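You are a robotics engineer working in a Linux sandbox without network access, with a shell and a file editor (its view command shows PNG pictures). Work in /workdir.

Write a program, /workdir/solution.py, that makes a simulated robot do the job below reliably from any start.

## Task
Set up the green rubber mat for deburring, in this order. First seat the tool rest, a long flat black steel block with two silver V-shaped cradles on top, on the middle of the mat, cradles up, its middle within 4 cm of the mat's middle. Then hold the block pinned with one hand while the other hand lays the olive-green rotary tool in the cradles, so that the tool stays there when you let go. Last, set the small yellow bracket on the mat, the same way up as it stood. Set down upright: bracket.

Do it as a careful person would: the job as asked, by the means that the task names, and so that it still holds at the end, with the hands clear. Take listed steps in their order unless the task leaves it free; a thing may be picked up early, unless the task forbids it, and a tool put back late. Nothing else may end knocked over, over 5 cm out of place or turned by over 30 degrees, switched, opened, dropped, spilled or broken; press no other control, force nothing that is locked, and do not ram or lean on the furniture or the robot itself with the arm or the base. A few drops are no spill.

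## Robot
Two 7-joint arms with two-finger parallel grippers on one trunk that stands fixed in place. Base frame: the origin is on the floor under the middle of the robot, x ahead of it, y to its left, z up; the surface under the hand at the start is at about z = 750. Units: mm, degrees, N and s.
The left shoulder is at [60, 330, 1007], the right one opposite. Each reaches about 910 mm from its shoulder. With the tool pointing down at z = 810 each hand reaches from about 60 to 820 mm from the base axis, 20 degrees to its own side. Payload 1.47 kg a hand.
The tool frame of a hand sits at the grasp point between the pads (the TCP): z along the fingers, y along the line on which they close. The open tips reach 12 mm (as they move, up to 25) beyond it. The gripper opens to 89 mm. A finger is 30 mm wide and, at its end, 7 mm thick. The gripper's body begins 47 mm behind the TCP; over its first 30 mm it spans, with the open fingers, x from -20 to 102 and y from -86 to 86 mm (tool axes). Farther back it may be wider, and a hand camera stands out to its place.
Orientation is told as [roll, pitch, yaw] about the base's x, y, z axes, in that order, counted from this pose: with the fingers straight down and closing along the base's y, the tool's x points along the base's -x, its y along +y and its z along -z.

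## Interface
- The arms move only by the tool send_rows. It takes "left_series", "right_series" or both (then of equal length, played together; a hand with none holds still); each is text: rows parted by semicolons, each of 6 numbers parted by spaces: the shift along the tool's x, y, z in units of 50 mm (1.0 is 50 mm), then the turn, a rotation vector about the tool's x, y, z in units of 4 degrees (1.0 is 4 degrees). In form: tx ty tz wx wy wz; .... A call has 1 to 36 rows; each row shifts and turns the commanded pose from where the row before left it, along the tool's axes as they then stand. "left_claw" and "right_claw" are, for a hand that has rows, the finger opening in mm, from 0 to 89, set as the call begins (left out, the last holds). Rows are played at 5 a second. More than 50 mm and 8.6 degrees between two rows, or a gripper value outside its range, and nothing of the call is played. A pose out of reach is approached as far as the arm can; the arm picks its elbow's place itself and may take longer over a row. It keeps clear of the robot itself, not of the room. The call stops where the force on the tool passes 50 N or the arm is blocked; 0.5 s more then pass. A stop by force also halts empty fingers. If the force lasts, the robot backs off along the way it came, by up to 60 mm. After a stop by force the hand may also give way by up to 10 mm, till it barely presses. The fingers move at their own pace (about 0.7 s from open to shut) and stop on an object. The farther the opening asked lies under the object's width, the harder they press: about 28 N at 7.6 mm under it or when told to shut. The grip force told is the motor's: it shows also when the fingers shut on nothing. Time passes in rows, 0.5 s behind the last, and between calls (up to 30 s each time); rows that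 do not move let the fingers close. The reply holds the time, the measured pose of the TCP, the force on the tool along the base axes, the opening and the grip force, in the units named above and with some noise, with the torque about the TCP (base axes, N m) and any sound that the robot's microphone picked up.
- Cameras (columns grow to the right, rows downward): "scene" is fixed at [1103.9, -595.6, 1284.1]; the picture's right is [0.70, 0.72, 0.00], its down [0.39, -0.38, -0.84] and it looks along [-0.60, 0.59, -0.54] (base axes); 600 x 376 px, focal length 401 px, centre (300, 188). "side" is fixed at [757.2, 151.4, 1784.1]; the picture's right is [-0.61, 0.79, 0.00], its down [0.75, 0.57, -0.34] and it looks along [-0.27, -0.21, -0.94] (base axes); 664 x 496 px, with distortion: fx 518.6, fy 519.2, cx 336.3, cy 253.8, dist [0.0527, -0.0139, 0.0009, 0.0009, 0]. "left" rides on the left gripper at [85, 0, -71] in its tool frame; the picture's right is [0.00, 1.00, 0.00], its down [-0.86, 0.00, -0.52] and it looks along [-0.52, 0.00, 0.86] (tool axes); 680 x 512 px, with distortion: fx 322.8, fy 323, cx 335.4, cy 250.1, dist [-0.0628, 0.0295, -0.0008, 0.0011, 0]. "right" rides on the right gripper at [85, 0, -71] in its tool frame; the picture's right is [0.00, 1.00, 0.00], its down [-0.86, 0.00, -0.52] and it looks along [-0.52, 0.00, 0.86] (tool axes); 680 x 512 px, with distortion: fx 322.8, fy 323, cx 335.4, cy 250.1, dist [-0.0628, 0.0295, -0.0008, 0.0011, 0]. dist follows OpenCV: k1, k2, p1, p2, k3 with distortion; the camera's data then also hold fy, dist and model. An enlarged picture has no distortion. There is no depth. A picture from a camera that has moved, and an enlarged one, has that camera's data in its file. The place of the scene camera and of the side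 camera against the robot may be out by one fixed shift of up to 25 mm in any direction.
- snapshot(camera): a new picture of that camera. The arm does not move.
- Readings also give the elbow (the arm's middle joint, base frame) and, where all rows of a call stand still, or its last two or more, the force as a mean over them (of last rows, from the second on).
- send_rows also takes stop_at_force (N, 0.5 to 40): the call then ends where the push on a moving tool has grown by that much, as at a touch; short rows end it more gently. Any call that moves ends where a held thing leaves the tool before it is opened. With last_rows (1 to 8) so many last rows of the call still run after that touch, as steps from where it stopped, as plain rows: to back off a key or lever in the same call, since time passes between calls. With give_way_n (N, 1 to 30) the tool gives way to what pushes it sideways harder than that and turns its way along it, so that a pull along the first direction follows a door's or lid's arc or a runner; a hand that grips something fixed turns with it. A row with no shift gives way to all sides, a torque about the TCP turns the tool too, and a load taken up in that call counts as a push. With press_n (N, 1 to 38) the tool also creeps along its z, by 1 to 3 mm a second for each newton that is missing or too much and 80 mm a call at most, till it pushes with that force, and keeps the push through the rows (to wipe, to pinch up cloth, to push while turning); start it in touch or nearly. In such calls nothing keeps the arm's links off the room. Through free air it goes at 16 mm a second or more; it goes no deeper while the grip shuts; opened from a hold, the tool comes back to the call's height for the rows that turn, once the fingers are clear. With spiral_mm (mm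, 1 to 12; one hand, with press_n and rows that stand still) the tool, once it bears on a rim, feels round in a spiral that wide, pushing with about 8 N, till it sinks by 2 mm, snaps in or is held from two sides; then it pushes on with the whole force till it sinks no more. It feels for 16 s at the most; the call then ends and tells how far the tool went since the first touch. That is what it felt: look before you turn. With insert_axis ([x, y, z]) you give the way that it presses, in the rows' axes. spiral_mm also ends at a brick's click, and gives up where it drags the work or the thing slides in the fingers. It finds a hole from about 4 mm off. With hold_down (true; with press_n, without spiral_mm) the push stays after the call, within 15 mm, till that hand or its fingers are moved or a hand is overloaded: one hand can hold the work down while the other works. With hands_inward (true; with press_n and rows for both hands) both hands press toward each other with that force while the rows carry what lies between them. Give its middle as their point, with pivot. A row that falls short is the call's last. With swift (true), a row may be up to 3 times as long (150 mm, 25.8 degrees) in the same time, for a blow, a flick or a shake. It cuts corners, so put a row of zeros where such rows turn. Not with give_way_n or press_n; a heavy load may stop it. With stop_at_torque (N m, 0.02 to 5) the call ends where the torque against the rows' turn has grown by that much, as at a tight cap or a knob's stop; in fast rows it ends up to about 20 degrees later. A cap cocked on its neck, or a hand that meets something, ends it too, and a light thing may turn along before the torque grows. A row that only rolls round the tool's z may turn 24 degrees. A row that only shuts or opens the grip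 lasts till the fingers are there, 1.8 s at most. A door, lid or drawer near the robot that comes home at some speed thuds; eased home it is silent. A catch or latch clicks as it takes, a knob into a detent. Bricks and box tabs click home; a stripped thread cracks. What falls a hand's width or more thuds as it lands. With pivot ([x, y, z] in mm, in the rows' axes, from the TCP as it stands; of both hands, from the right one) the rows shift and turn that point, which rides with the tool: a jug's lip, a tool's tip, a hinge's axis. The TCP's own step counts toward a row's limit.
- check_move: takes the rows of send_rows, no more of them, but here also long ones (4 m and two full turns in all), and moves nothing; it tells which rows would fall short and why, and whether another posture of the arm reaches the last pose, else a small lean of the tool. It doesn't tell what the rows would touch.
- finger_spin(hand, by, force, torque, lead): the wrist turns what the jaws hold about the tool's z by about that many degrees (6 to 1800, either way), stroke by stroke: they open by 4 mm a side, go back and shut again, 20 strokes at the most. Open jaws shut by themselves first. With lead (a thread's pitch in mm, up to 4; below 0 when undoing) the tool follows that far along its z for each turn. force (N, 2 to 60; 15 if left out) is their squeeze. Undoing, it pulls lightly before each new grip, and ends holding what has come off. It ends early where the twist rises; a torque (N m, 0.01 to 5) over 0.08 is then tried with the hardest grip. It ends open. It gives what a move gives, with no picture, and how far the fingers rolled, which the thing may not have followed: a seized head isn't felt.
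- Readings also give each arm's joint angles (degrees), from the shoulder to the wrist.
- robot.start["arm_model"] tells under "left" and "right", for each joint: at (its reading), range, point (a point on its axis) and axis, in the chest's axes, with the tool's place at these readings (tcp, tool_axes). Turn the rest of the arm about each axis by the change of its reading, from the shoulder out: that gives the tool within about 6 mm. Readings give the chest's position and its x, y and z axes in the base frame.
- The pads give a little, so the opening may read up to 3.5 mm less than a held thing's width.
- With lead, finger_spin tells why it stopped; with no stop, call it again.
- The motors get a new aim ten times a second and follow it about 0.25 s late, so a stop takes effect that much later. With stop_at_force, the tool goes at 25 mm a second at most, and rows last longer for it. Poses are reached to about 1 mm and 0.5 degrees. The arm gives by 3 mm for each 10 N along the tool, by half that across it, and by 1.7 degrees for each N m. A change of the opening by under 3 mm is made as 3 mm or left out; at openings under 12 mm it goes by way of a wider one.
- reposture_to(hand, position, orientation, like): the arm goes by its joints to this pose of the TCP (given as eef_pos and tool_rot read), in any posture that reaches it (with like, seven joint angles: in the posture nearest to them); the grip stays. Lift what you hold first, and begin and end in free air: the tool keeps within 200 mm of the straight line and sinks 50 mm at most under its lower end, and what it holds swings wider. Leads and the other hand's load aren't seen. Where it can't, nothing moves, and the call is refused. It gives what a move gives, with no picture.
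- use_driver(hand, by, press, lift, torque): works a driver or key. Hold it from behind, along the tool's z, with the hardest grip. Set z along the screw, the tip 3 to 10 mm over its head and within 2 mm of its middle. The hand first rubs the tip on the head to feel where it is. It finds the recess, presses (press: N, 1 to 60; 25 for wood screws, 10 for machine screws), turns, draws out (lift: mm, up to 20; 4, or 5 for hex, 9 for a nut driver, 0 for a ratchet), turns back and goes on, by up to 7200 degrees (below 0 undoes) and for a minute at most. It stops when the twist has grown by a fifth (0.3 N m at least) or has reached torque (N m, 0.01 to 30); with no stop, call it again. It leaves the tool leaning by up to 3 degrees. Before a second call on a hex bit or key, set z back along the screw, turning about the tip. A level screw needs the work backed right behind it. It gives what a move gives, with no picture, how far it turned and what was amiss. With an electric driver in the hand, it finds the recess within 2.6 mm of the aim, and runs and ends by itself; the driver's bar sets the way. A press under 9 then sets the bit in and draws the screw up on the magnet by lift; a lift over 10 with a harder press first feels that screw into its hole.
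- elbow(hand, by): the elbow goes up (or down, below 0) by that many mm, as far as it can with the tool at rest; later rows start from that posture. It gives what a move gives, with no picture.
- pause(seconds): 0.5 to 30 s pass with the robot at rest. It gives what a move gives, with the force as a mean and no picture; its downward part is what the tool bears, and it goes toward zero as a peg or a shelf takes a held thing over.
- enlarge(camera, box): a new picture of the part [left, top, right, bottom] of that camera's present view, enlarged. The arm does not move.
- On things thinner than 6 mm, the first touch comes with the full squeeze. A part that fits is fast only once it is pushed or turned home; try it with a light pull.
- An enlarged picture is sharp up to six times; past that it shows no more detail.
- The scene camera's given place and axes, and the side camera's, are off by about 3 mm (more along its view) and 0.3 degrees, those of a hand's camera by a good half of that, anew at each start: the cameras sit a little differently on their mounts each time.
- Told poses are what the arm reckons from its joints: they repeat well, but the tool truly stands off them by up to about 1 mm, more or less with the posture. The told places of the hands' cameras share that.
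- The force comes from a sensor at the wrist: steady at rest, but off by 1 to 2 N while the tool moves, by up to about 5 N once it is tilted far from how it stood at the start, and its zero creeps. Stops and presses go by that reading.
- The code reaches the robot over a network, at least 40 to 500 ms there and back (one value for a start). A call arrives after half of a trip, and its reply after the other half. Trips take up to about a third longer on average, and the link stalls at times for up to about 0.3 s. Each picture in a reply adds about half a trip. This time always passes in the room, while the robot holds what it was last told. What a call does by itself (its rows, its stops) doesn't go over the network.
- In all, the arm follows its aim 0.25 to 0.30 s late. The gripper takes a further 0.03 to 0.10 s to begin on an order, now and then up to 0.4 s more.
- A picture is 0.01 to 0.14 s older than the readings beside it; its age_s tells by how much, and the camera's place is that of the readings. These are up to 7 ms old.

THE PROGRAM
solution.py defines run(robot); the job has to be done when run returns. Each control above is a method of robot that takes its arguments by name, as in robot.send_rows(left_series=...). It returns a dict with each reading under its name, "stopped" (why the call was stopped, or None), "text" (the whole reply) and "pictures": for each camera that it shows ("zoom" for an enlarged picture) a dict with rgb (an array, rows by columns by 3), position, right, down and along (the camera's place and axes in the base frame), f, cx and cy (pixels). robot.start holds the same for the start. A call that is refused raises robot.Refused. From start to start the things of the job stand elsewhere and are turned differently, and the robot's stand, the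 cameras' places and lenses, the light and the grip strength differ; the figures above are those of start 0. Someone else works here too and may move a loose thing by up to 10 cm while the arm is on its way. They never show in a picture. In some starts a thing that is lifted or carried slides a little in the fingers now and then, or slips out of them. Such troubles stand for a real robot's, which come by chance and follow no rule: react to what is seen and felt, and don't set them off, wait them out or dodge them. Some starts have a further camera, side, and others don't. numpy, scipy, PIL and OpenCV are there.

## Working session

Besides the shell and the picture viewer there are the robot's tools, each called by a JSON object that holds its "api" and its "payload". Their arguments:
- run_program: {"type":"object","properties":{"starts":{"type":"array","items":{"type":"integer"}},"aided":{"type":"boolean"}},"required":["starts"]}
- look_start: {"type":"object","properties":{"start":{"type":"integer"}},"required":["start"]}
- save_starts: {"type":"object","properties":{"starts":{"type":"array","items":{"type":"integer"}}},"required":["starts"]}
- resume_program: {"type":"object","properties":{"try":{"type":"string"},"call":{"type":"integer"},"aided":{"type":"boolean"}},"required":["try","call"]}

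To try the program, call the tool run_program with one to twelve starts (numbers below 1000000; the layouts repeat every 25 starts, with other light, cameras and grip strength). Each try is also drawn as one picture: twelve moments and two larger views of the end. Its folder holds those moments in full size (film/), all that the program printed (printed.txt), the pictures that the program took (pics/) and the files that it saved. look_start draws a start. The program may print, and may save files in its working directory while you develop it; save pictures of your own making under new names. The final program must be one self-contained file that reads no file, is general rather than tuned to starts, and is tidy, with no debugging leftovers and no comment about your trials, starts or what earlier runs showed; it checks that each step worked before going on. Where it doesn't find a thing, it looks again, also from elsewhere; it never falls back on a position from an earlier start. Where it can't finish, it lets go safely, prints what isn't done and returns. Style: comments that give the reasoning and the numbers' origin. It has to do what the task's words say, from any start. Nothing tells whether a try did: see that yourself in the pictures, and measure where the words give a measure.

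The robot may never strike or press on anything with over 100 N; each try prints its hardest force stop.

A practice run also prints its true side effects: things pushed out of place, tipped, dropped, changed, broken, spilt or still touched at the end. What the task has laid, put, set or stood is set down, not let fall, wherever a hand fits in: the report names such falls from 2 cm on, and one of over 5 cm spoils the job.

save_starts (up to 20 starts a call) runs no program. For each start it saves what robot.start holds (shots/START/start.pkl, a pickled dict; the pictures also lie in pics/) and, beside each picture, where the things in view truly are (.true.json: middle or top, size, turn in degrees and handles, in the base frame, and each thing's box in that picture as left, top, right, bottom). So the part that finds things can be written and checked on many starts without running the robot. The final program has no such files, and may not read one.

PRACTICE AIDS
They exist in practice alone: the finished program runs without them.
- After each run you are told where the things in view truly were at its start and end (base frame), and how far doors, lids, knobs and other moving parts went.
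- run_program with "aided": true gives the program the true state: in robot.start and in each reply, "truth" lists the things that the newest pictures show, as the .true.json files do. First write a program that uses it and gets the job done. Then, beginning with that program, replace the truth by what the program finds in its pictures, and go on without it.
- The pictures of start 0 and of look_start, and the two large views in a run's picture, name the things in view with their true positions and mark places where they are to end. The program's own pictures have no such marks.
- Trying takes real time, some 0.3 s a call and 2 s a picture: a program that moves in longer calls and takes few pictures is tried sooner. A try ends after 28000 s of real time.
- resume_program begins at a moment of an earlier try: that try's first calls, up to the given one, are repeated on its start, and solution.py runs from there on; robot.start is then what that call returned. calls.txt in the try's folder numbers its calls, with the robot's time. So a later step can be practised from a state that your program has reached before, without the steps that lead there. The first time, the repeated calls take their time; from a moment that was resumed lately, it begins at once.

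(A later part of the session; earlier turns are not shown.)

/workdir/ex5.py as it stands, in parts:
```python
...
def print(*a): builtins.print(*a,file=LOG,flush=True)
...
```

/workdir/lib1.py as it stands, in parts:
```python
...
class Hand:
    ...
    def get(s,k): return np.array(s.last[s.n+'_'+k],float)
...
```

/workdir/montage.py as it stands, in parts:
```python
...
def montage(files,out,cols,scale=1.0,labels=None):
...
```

View /workdir/v/a.png

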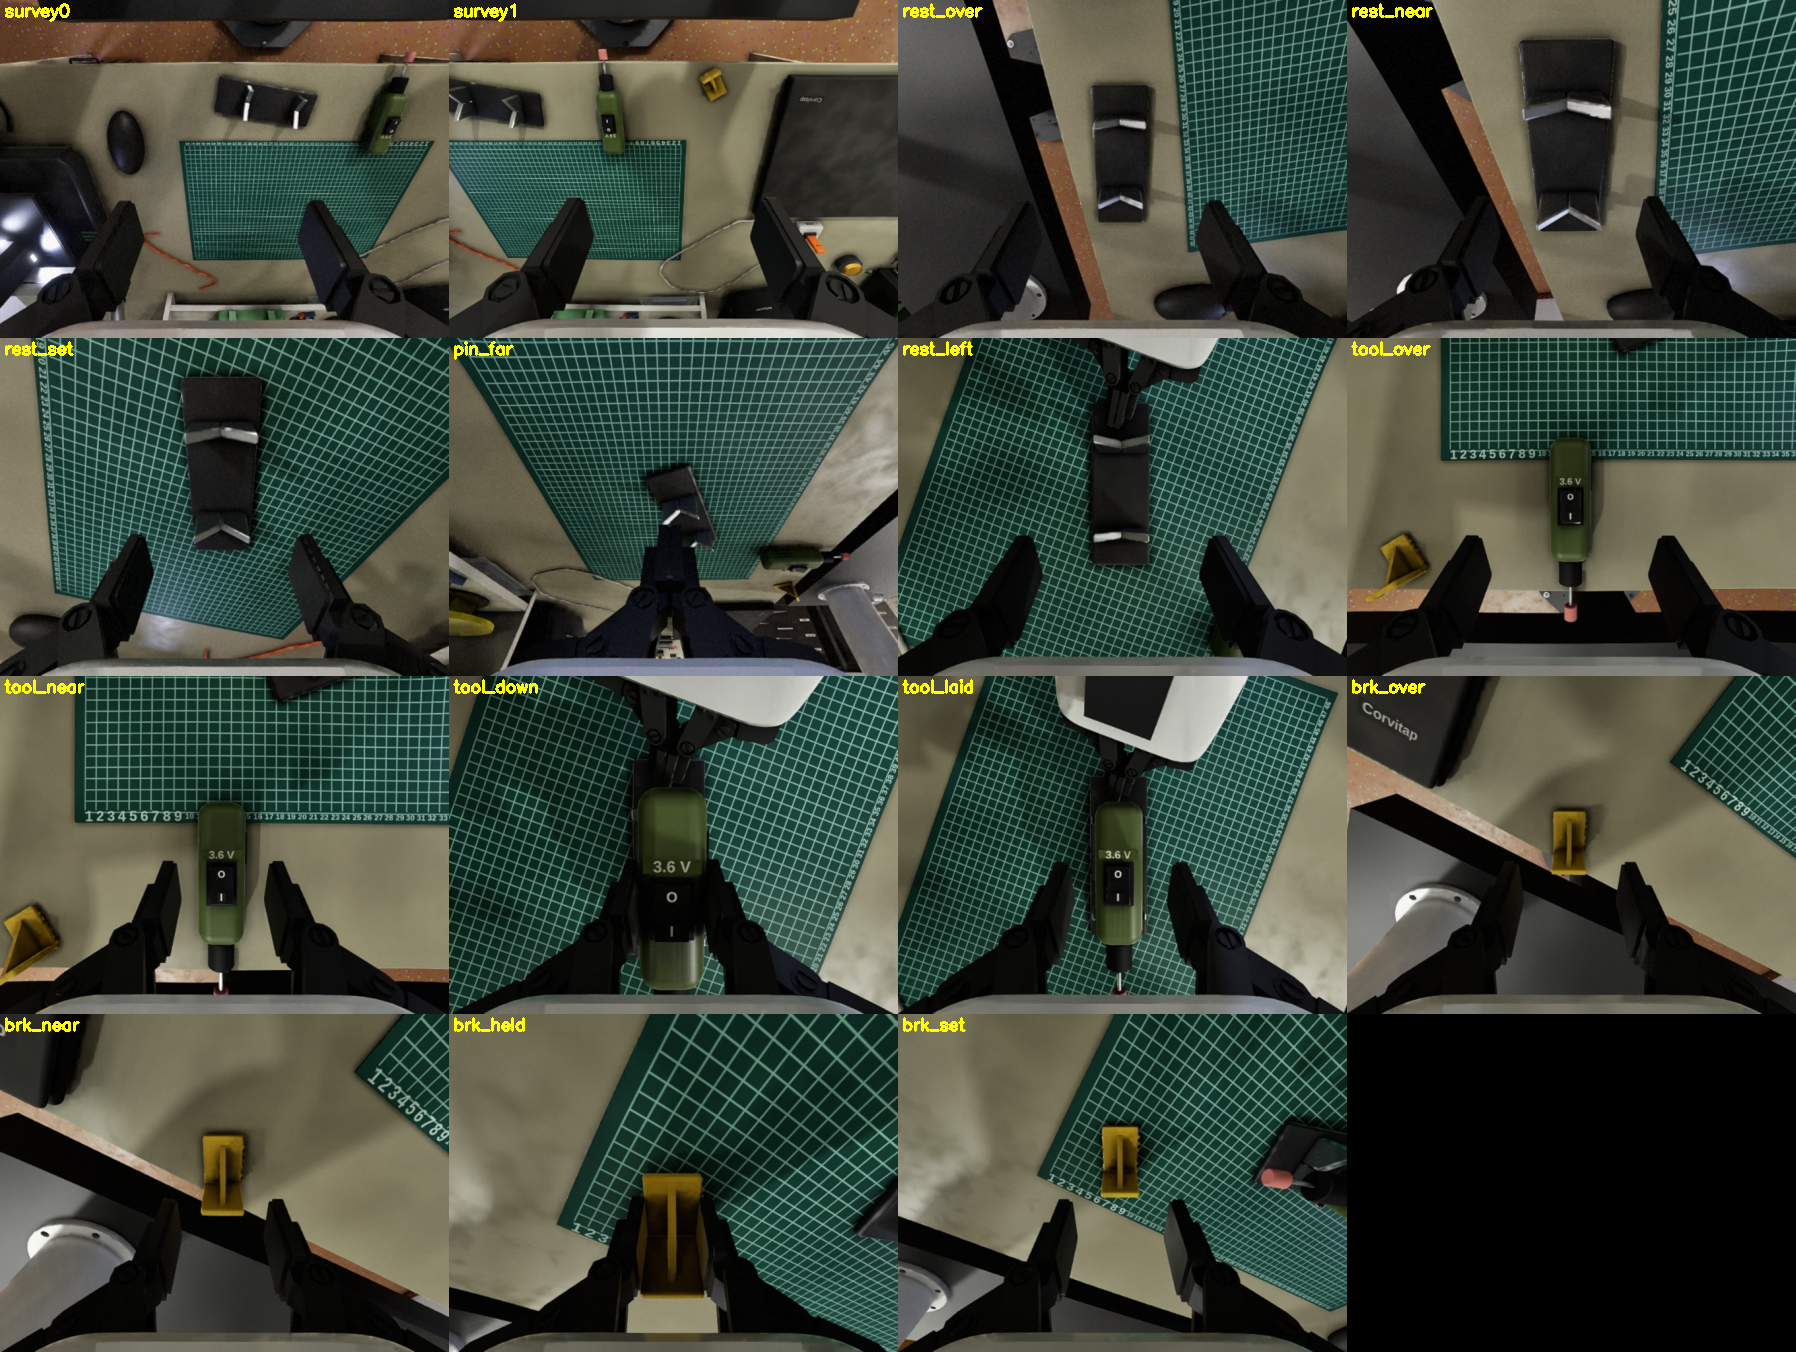

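```bash
cd /workdir; ls; ls runs; cat lib1.py; cat ex5.py
```

```text
ex1.py
ex2.py
ex3.py
ex4.py
ex5.py
g.py
lib0.py
lib1.py
mk.sh
montage.py
pics
plan.py
runs
shots
solution.py
start0
stats.py
tools_truth.py
tri.py
v
003_start11
004_start11
005_start11
006_start0
007_start0
007_start1
008_start0
008_start12
008_start21
008_start4
import numpy as np, cv2, pickle, time
from scipy.spatial.transform import Rotation as Rot
R0=np.diag([-1.,1.,-1.])
def rot(rpy): return Rot.from_euler('xyz',rpy,degrees=True).as_matrix()@R0
def unit(a): return np.array([np.cos(np.radians(a)),np.sin(np.radians(a)),0])
def wrap(a,mid=0): return (a-mid+180)%360-180+mid
UP=np.array([0,0,1.])
def reach(w): return np.interp(w,[0,30,45,60,75,89],[24,24.6,23.1,20.8,16.7,12])
class Hand:
    def __init__(s,robot,name,last,pics): s.r=robot; s.n=name; s.last=last; s.mid=145 if name=='left' else -145; s.pics=pics
    def get(s,k): return np.array(s.last[s.n+'_'+k],float)
    def ang(s):
        a=s.get('tool_rot'); a[2]=wrap(a[2],s.mid); return a
    def rows(s,wps,step,turn):
        p,a=s.get('eef_pos'),s.ang(); out=[]
        for p1,head,lean in wps:
            a1=np.array([0,lean,wrap(head+180,s.mid)])
            n=max(1,int(np.ceil(max(np.linalg.norm(p1-p)/step,np.linalg.norm(a1-a)/turn))))
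            for i in range(n):
                R=rot(a+(a1-a)*i/n);R1=rot(a+(a1-a)*(i+1)/n)
                out.append(np.r_[R.T@(p1-p)/n/50,Rot.from_matrix(R.T@R1).as_rotvec(degrees=True)/4])
            p,a=np.array(p1,float),a1
        return out
    def send(s,rows,claw=None,**kw):
        while rows:
            a={s.n+'_series':'; '.join(' '.join('%.4f'%v for v in r) for r in rows[:36])}; rows=rows[36:]
            if claw is not None: a[s.n+'_claw']=claw
            o=s.r.send_rows(**a,**kw); s.last.update(o)
            if o['stopped']: print('   STOP',s.n,o['stopped'][11:70]) if 'as much' not in o['stopped'] else 0; break
        return o
    def go(s,*wps,step=45,turn=8,**kw):
        o=s.send(s.rows(wps,step,turn),**kw)
        e=np.linalg.norm(s.get('eef_pos')-wps[-1][0])
        if e>3 and not kw.get('stop_at_force'): print('   SHORT',s.n,e,o['text'].split('chest axes')[1][70:])
        return o
    def claw(s,w,**kw): return s.send([np.zeros(6)],claw=w,**kw)
    def say(s,t): print(t,'t',s.last['t'],s.get('eef_pos'),s.get('tool_rot'),'F',s.get('wrist_force'),'T',s.get('wrist_torque'),'w',s.get('grip_width'),s.get('gripper_force'),'J',s.get('joint angles'))
    def look(s,tag):
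        o=s.r.snapshot(camera=s.n); s.last.update(o); p=dict(o['pictures'][s.n]); p['truth']=o.get('truth'); p['hand']=(s.get('eef_pos'),s.get('tool_rot'),s.get('grip_width'))
        s.pics.append((tag,p)); return {t['name']:t for t in o.get('truth',[]) if 'centre' in t}
    def over(s,target,head,lean,dist):
        R=rot([0,lean,head+180]); return target-dist*(R@[-.515,0,.857])-R@[85,0,-71.],head,lean
np.set_printoptions(suppress=True,precision=1)
import builtins
LOG=open('log.txt','w')
def print(*a): builtins.print(*a,file=LOG,flush=True)
def run(robot):
    last=dict(robot.start);pics=[]
    try: job(robot,last,pics)
    finally: pickle.dump(pics,open('pics.pkl','wb'))
def job(robot,last,pics):
    L=Hand(robot,'left',last,pics);R=Hand(robot,'right',last,pics)
    T={t['name']:t for t in robot.start['truth'] if 'centre' in t}
    m=np.array(T['green craft mat']['centre'])*[1,1,0]
    R.go((m+[-270,-170,1050],180,0));L.go((m+[-270,220,1050],180,0))
    T.update(R.look('survey'));T.update(L.look('survey'))
    L.go((np.array([380,330,1000.]),270,0))
    def pose(n,d=0,o=90): t=T[n]; return np.array(t['centre'])*[1,1,0]+d*unit(t['yaw']+o),t['yaw']+o
    def rel(H,n,tag):
        T.update(H.look(tag));t=T[n];Rm=rot([0,0,H.get('tool_rot')[2]])
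        print('  ',tag,'t',last['t'],Rm.T@(np.array(t['centre'])-H.get('eef_pos')),'tilt',t['tilt'],'yaw',round(wrap(t['yaw']-H.get('tool_rot')[2])),t['foot_top_z'],'w',H.get('grip_width'),H.get('gripper_force'),'Fz',H.get('wrist_force')[2])
    def find(H,n,f,lean,dist,tag,w):
        for k in range(3):
            c,h,g=f();H.go(H.over(c+765*UP,h,lean[0],dist));T.update(H.look(tag+'_over'))
            if np.linalg.norm(f()[0]-c)>3: print(n,'MOVED before over',f()[0]-c)
            c,h,g=f();H.go((g+835*UP,h,lean[1]),claw=w);T.update(H.look(tag+'_near'))
            if np.linalg.norm(f()[0]-c)>3: print(n,'MOVED before near',f()[0]-c)
            else: return c,h,g
    # rest
    def f():
        c,a=pose('iron rest');return c,(a if abs(wrap(a-90))<90 else a+180),c
    for k in range(4):
        c,h,g=find(R,'iron rest',f,(10,0),240,'rest',80);a=pose('iron rest')[1]
        R.go((c+780*UP,h,0));R.go((c+758*UP,h,0),stop_at_force=4)
        z=R.get('eef_pos')[2]-reach(80)+reach(60)+.3
        R.go((c+z*UP,h,0));R.claw(0);print('rest grip t',last['t'],R.get('grip_width'))
        goal=m+[-22,0,0];h2=h+wrap(-70-a,-90);ok=True
        for wp in [(c+(z+14)*UP,h,0),(np.array([m[0]-70,c[1],z+14]),h,0),(goal+(z+14)*UP,h2,0)]:
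            o=R.go(wp,step=25);rel(R,'iron rest','rest_held')
            if o['stopped'] or R.get('grip_width')<50: ok=False;break
        if ok: R.go((goal+(z-5)*UP,h2,0),stop_at_force=6);print('down',R.get('eef_pos')[2]-z)
        R.claw(80);p=R.get('eef_pos');R.go((p+90*UP,R.ang()[2]+180,0));T.update(R.look('rest_set'))
        if ok: break
    c,a=pose('iron rest');u=unit(a)
    pinR=rot([0,-30,-90+180]);pin=c+76*u+760*UP-pinR@[15,0,24]
    R.go((pin+[0,-70,130],-90,-15),claw=0);T.update(R.look('pin_far'))
    R.go((pin+[0,-10,40],-90,-30),(pin+8*UP,-90,-30));R.go((pin-8*UP,-90,-30),stop_at_force=4)
    o=R.send([np.zeros(6)]*5,press_n=12,hold_down=True,insert_axis=list(pinR.T@-UP));R.say('pin');print(R.get('elbow')-m,pin)
    mid=c-7.5*u
    L.go((mid-100*u+950*UP,a,20),L.over(mid+780*UP-10*u,a,30,200));T.update(L.look('rest_left'));print('rest moved by pin',pose('iron rest')[0]-c)
    L.go((mid-100*u+900*UP,a,30))
    def f():
        c,a=pose('rotary tool',11);return c,a,c-8*unit(a)
    for k in range(4):
        t,ta,g=find(L,'rotary tool',f,(30,30),200,'tool',50)
        L.go((g+782*UP,ta,30),stop_at_force=4);L.claw(0);L.say('tool grip');rel(L,'rotary tool','tool_gripped')
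        g2=mid-8*u;ok=True;side=unit(a-90)*80
        for wp in [(g+797*UP,ta,30),(g+[60,0,797],ta,30),(g2+side+797*UP,a,30),(g2+840*UP,a,30)]:
            o=L.go(*([(g2+side+840*UP,a,30)] if wp[0][2]>830 else []),wp,step=25);rel(L,'rotary tool','tool_held')
            if o['stopped'] or L.get('grip_width')<25: ok=False;break
        if ok:
            L.say('hover');robot.snapshot(camera='side');L.go((g2+805*UP,a,30),stop_at_force=4);print('down',L.get('eef_pos')[2]);rel(L,'rotary tool','tool_down')
        L.claw(56);p=L.get('eef_pos');L.go((p*[1,1,0]+880*UP,L.ang()[2]+180,30),step=20);T.update(L.look('tool_laid'))
        print('tool',T['rotary tool'],'rest',T['iron rest'],'off',(pose('rotary tool',11)[0]-mid)@u)
        if ok: break
    R.say('pin')
    L.go((g2-100*u+950*UP,a,20))
    R.go((pin+[0,-30,60],-90,-30),step=20);R.go((pin+[-50,-100,170],-90,-10),(np.array([380,-280,980]),-90,0))
    def f():
        c,a=pose('rough bracket',0,0);return c,(a if abs(wrap(a+40))<90 else a+180),c-6*unit(a)
    for k in range(4):
        b,h,g=find(L,'rough bracket',f,(5,0),200,'brk',50)
        L.go((g+776*UP,h,0),stop_at_force=4);L.claw(0);print('brk grip t',last['t'],L.get('grip_width'));rel(L,'rough bracket','brk_gripped')
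        q=m+[-125,190,0];ok=True
        for wp in [(g+790*UP,h,0),((g+q)/2+790*UP,h,0),(q+790*UP,h,0)]:
            o=L.go(wp,step=25);rel(L,'rough bracket','brk_held')
            if o['stopped'] or L.get('grip_width')<20: ok=False;break
        if ok: L.go((q+770*UP,h,0),stop_at_force=3);print('down',L.get('eef_pos')[2])
        L.claw(52);p=L.get('eef_pos');L.go((p+80*UP,h,0),step=20);T.update(L.look('brk_set'));print(T['rough bracket'])
        if ok: break
    L.go((m+[-270,220,1050],200,0));L.look('end')
```

```bash
cd /workdir; cat plan.py; cat stats.py; cat tools_truth.py; cat montage.py; cat runs/008_start4/log.txt
```

```text
from lib0 import *
from scipy.spatial import cKDTree
def hand(cam,lean):
    # cam: heading of the camera side; lean>0: wrist leans away from the camera side
    return Rz(cam-180)@Ry(lean)@R0
def reach(h,p,R):
    S=np.array([60,330 if h=='L' else -330,1007.]);d=S-(p-246.7*R[:,2]);a=d@R[:,2]
    return np.hypot(np.sqrt(d@d-a*a)-76,a)
def box(x,y,z,s=4):
    g=np.meshgrid(*[np.linspace(a,b,max(2,int((b-a)/s)+1)) for a,b in (x,y,z)]);return np.stack([k.ravel() for k in g],1)
def cyl(r,z):
    a,zz=np.meshgrid(np.radians(np.arange(0,360,8)),np.arange(z[0],z[1],5));return np.stack([r*np.cos(a).ravel(),r*np.sin(a).ravel(),zz.ravel()],1)
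def cloud(w):
    P=[box((-25,25),(-52,52),(-80,-45)),box((-33,33),(-52,52),(-155,-80)),box((-56,-30),(-18,18),(-120,-80)),box((70,108),(-18,18),(-98,-66)),box((35,70),(-10,10),(-125,-92)),cyl(42,(-290,-155))]
    for s in (1,-1):
        f=box((-15,15),(w/2,w/2+13),(-20,24));l=box((-9,9),(w/2,max(52,w/2+50)),(-70,-28));P+=[f*[1,s,1],l*[1,s,1]]
    return np.vstack(P)
print(hand(0,30).round(2))
for al in (15,20,25,30):
  for pl in (20,25,30,35):
    RL=hand(0,al);RP=hand(0,-pl)
    L=cloud(56)@RL.T+[-8,0,58]
    Rr=cloud(0)@RP.T;Rr+=np.array([67,0,8])-RP@np.array([15,0,24])
    T=box((-55,55),(-18,18),(36,95))
    print(al,pl,'hands',cKDTree(L).query(Rr)[0].min().round(),'tool',cKDTree(T).query(Rr)[0].min().round(),'cam h',(box((70,108),(-18,18),(-98,-66))@RP.T+np.array([67,0,8])-RP@np.array([15,0,24]))[:,2].min().round())
for m in [(745,-128),(745,-78),(745,-28),(745,-178),(695,-178),(695,-28),(695,22),(595,-178),(545,-28)]:
  for ax in (-60,-70,-80):
    c=np.array([m[0]-22,m[1],752.]);u=np.array([np.cos(np.radians(ax)),np.sin(np.radians(ax)),0])
    print(m,ax,'place',[int(reach('R',c+[0,0,22],hand(ax,l))) for l in (0,)],'lay',[int(reach('L',c-8*u+[0,0,58],hand(ax,l))) for l in (20,25,30,35)],'pin',[int(reach('R',c+67*u+[0,0,8]-hand(ax,-l)@np.array([15,0,24]),hand(ax,-l))) for l in (25,30)],
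     'pin-100',[int(reach('R',c+67*u+[0,0,8]-hand(-100,-l)@np.array([15,0,24]),hand(-100,-l))) for l in (25,30)])
from tools_truth import *
import numpy as np,cv2
def proj(p,X):
    d=np.asarray(X,float)-p['position'];x=d@p['right']/(d@p['along']);y=d@p['down']/(d@p['along'])
    if 'dist' in p:
        k1,k2,p1,p2,k3=p['dist'];r=x*x+y*y;s=1+k1*r+k2*r*r
        x,y=x*s+2*p1*x*y+p2*(r+2*x*x),y*s+p1*(r+2*y*y)+2*p2*x*y
    return np.stack([p['cx']+p['f']*x,p['cy']+p.get('fy',p['f'])*y],-1)
def samp(p,X):
    u=proj(p,X).round().astype(int);ok=(u[:,0]>0)&(u[:,0]<679)&(u[:,1]>0)&(u[:,1]<295)
    return p['rgb'][u[ok,1],u[ok,0]].astype(float)
g=lambda x,y,z:np.stack([k.ravel() for k in np.meshgrid(x,y,z)],1)
rows={k:[] for k in ['mat','table','tool','plate','brk']}
plot=np.full((900,900,3),255,np.uint8);plot2=plot.copy()
col={'mat':(160,160,0),'table':(150,150,150),'tool':(0,160,0),'plate':(0,0,0),'brk':(0,190,255)}
for s in range(40):
    d=truth(s);st=start(s);m=np.array(d['green craft mat']['centre'])*[1,1,0]
    for c in ('left','right'):
        p=st['pictures'][c]
        S={'mat':samp(p,m+g(np.arange(-140,150,7),np.arange(-220,220,7),[752])),
           'table':samp(p,m+g(np.arange(-300,100,7),[-300,-285,270,400],[750])),
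           'tool':samp(p,np.array(d['rotary tool']['centre'])+g([-35,-30,-25,-20,45,50,55],[-8,-4,0,4,8],[18])),
           'plate':samp(p,np.array(d['iron rest']['centre'])+g(range(-12,12,3),range(-12,12,3),[-16])),
           'brk':samp(p,np.array(d['rough bracket']['centre'])+g([-6,0,6],[-6,0,6],[-8,-4]))}
        for k,v in S.items():
            if len(v)>8:
                q=np.median(v,0);rows[k].append(q)
                f=lambda q:np.log((q+4)[[0,2]]/(q[1]+4))
                a=f(q);cv2.circle(plot,(int(600+a[0]*300),int(200-a[1]*300)),3,col[k],-1)
                if len(S['mat'])>8:
                    a=f(q)-f(np.median(S['mat'],0));cv2.circle(plot2,(int(300+a[0]*300),int(200-a[1]*300)),3,col[k],-1)
for k,v in rows.items():
    v=np.array(v);l=np.log((v[:,[0,2]]+4)/(v[:,1:2]+4));print(k,len(v),np.percentile(v,[0,50,100],axis=0).round().tolist(),np.percentile(l,[0,5,50,95,100],axis=0).round(2).T.tolist())
cv2.imwrite('v/a.png',cv2.resize(np.hstack([plot,plot2]),None,fx=.6,fy=.6,interpolation=cv2.INTER_AREA))
import json,glob,pickle
def truth(s):
    d={}
    for f in sorted(glob.glob(f'/workdir/shots/{s}/pics/*.true.json')):
        for t in json.load(open(f))['things']:
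            n=t['name']+('_top' if 'top' in t else '')
            d.setdefault(n,t)
    return d
def start(s): return pickle.load(open(f'/workdir/shots/{s}/start.pkl','rb'))
import sys,cv2,numpy as np
def montage(files,out,cols,scale=1.0,labels=None):
    ims=[cv2.imread(f) if isinstance(f,str) else f for f in files]
    ims=[cv2.resize(i,None,fx=scale,fy=scale,interpolation=cv2.INTER_AREA if scale<1 else cv2.INTER_CUBIC) for i in ims]
    h=max(i.shape[0] for i in ims);w=max(i.shape[1] for i in ims)
    rows=(len(ims)+cols-1)//cols
    M=np.zeros((rows*h,cols*w,3),np.uint8)
    for k,i in enumerate(ims):
        i=i.copy()
        if labels: cv2.putText(i,str(labels[k]),(4,16),0,0.55,(0,255,255),2)
        M[k//cols*h:k//cols*h+i.shape[0],k%cols*w:k%cols*w+i.shape[1]]=i
    cv2.imwrite(out,M)
rest grip t 16.1 59.8
   rest_held t 17.1 [ 0.8 -0.  -2.2] tilt 0 yaw -90 [763.0, 812.0] w 59.8 27.7 Fz -5.0
   rest_held t 19.4 [-0.3  0.2 -2. ] tilt 1 yaw -90 [764.0, 813.0] w 59.8 27.6 Fz -5.4
   rest_held t 21.4 [-0.   0.1 -2.3] tilt 0 yaw -89 [764.0, 813.0] w 59.8 27.9 Fz -5.4
down 1.5214285714287143
pin t 35.9 [548.7 -98.5 788.6] [ -0.1 -30.1  89.9] F [-5.5 -1.2 13.2] T [-0.2  0.1 -0. ] w 0.0 22.0 J [ 41.1  28.6 -25.9 116.5  63.2  46.4  59.9]
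[-333.1 -200.  1241. ] [549.  -98.4 788.3]
rest moved by pin [1. 0. 0.]
tool grip t 49.7 [310.8  89.8 782.2] [ -0.2  30.1 179.8] F [-2.7 -0.7  4.1] T [0.2 0.1 0. ] w 36.0 28.0 J [  9.3  -3.5  37.8 159.3 -83.7  19.7 126.9]
   tool_gripped t 49.7 [-2.8 -0.2 13.2] tilt 1 yaw 90 [750.0, 788.0] w 36.0 28.0 Fz 4.1
   tool_held t 50.7 [-2.9  0.1 15.5] tilt 2 yaw 90 [762.0, 803.0] w 36.0 27.7 Fz -1.4
   tool_held t 52.0 [-2.7 -0.6 15.4] tilt 3 yaw 90 [760.0, 802.0] w 36.0 28.2 Fz -2.2
   tool_held t 54.8 [-4.4 -1.1 17.1] tilt 3 yaw 90 [759.0, 802.0] w 36.0 27.2 Fz -2.3
   tool_held t 56.8 [-4.9 -0.5 19.3] tilt 4 yaw 90 [799.0, 843.0] w 36.0 28.5 Fz -1.5
hover t 56.8 [517.2 -13.8 840.3] [  0.1  29.7 110. ] F [-1.7  0.2 -1.5] T [ 0.  -0.2  0.1] w 36.0 28.5 J [-31.2  44.1  64.3 122.4 -50.2  20.6  -6.7]
down 833.3
   tool_down t 58.5 [-4.4 -0.8 19.3] tilt 4 yaw 90 [792.0, 836.0] w 36.0 27.6 Fz -1.7
tool {'name': 'rotary tool', 'centre': [518.0, -9.0, 812.0], 'size': [36.0, 133.0, 36.0], 'yaw': -160.0, 'tilt': 2, 'foot_top_z': [792.0, 831.0]} rest {'name': 'iron rest', 'centre': [524.0, -28.0, 776.0], 'size': [60.0, 170.0, 48.0], 'yaw': -160.0, 'tilt': 0, 'foot_top_z': [752.0, 800.0]} off -1.064260511560628
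pin t 61.3 [549.7 -98.3 788.6] [ -0.3 -30.2  90. ] F [-3.4 -0.6 12.4] T [-0.2  0.1  0. ] w 0.0 22.3 J [ 40.8  28.7 -25.6 116.5  63.2  46.2  59.8]
   SHORT right 5.640766451967719 
brk grip t 75.6 30.1
   brk_gripped t 75.6 [6.4 0.  4.7] tilt 0 yaw 180 [750.0, 792.0] w 30.1 27.4 Fz 0.0
   brk_held t 76.6 [6.7 0.4 4.5] tilt 0 yaw -180 [765.0, 807.0] w 30.1 0.1 Fz -0.3
   brk_held t 78.2 [ 6.7 -0.1  4.6] tilt 0 yaw 180 [763.0, 805.0] w 30.1 27.9 Fz -0.3
   brk_held t 79.8 [7.2 0.1 4.2] tilt 0 yaw 180 [765.0, 807.0] w 30.1 28.1 Fz -0.4
down 777.5
{'name': 'rough bracket', 'centre': [426.0, 167.0, 773.0], 'size': [45.0, 30.0, 42.0], 'yaw': 31.0, 'tilt': 0, 'foot_top_z': [752.0, 794.0]}
```

```bash
cd /workdir; python3 -c "
import pickle,cv2
from montage import montage
P=pickle.load(open('runs/008_start21/pics.pkl','rb'))
print([t for t,p in P])
tags=['survey','rest_over','rest_near','rest_set','rest_left','tool_over','tool_near','tool_held','tool_laid','brk_over','brk_near']
sel=[];lab=[]
seen={}
for t,p in P:
    if t in tags and seen.get(t,0)<(2 if t=='survey' else 1):
        seen[t]=seen.get(t,0)+1;sel.append(p['rgb'][...,::-1].copy());lab.append(t)
montage(sel,'v/a.png',3,0.8,lab)
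print(P[0][1].keys())
"
```

```text
['survey', 'survey', 'rest_over', 'rest_near', 'rest_held', 'rest_held', 'rest_set', 'rest_over', 'rest_near', 'rest_held', 'rest_held', 'rest_set', 'rest_over', 'rest_near', 'rest_held', 'rest_held', 'rest_set', 'rest_over', 'rest_near', 'rest_held', 'rest_held', 'rest_held', 'rest_set', 'pin_far', 'rest_left', 'tool_over', 'tool_near', 'tool_gripped', 'tool_held', 'tool_held', 'tool_held', 'tool_held', 'tool_down', 'tool_laid', 'brk_over', 'brk_near', 'brk_gripped', 'brk_held', 'brk_held', 'brk_held', 'brk_set', 'end']
dict_keys(['position', 'right', 'down', 'along', 'f', 'cx', 'cy', 'fy', 'dist', 'model', 'age_s', 'rgb', 'truth', 'hand'])
```

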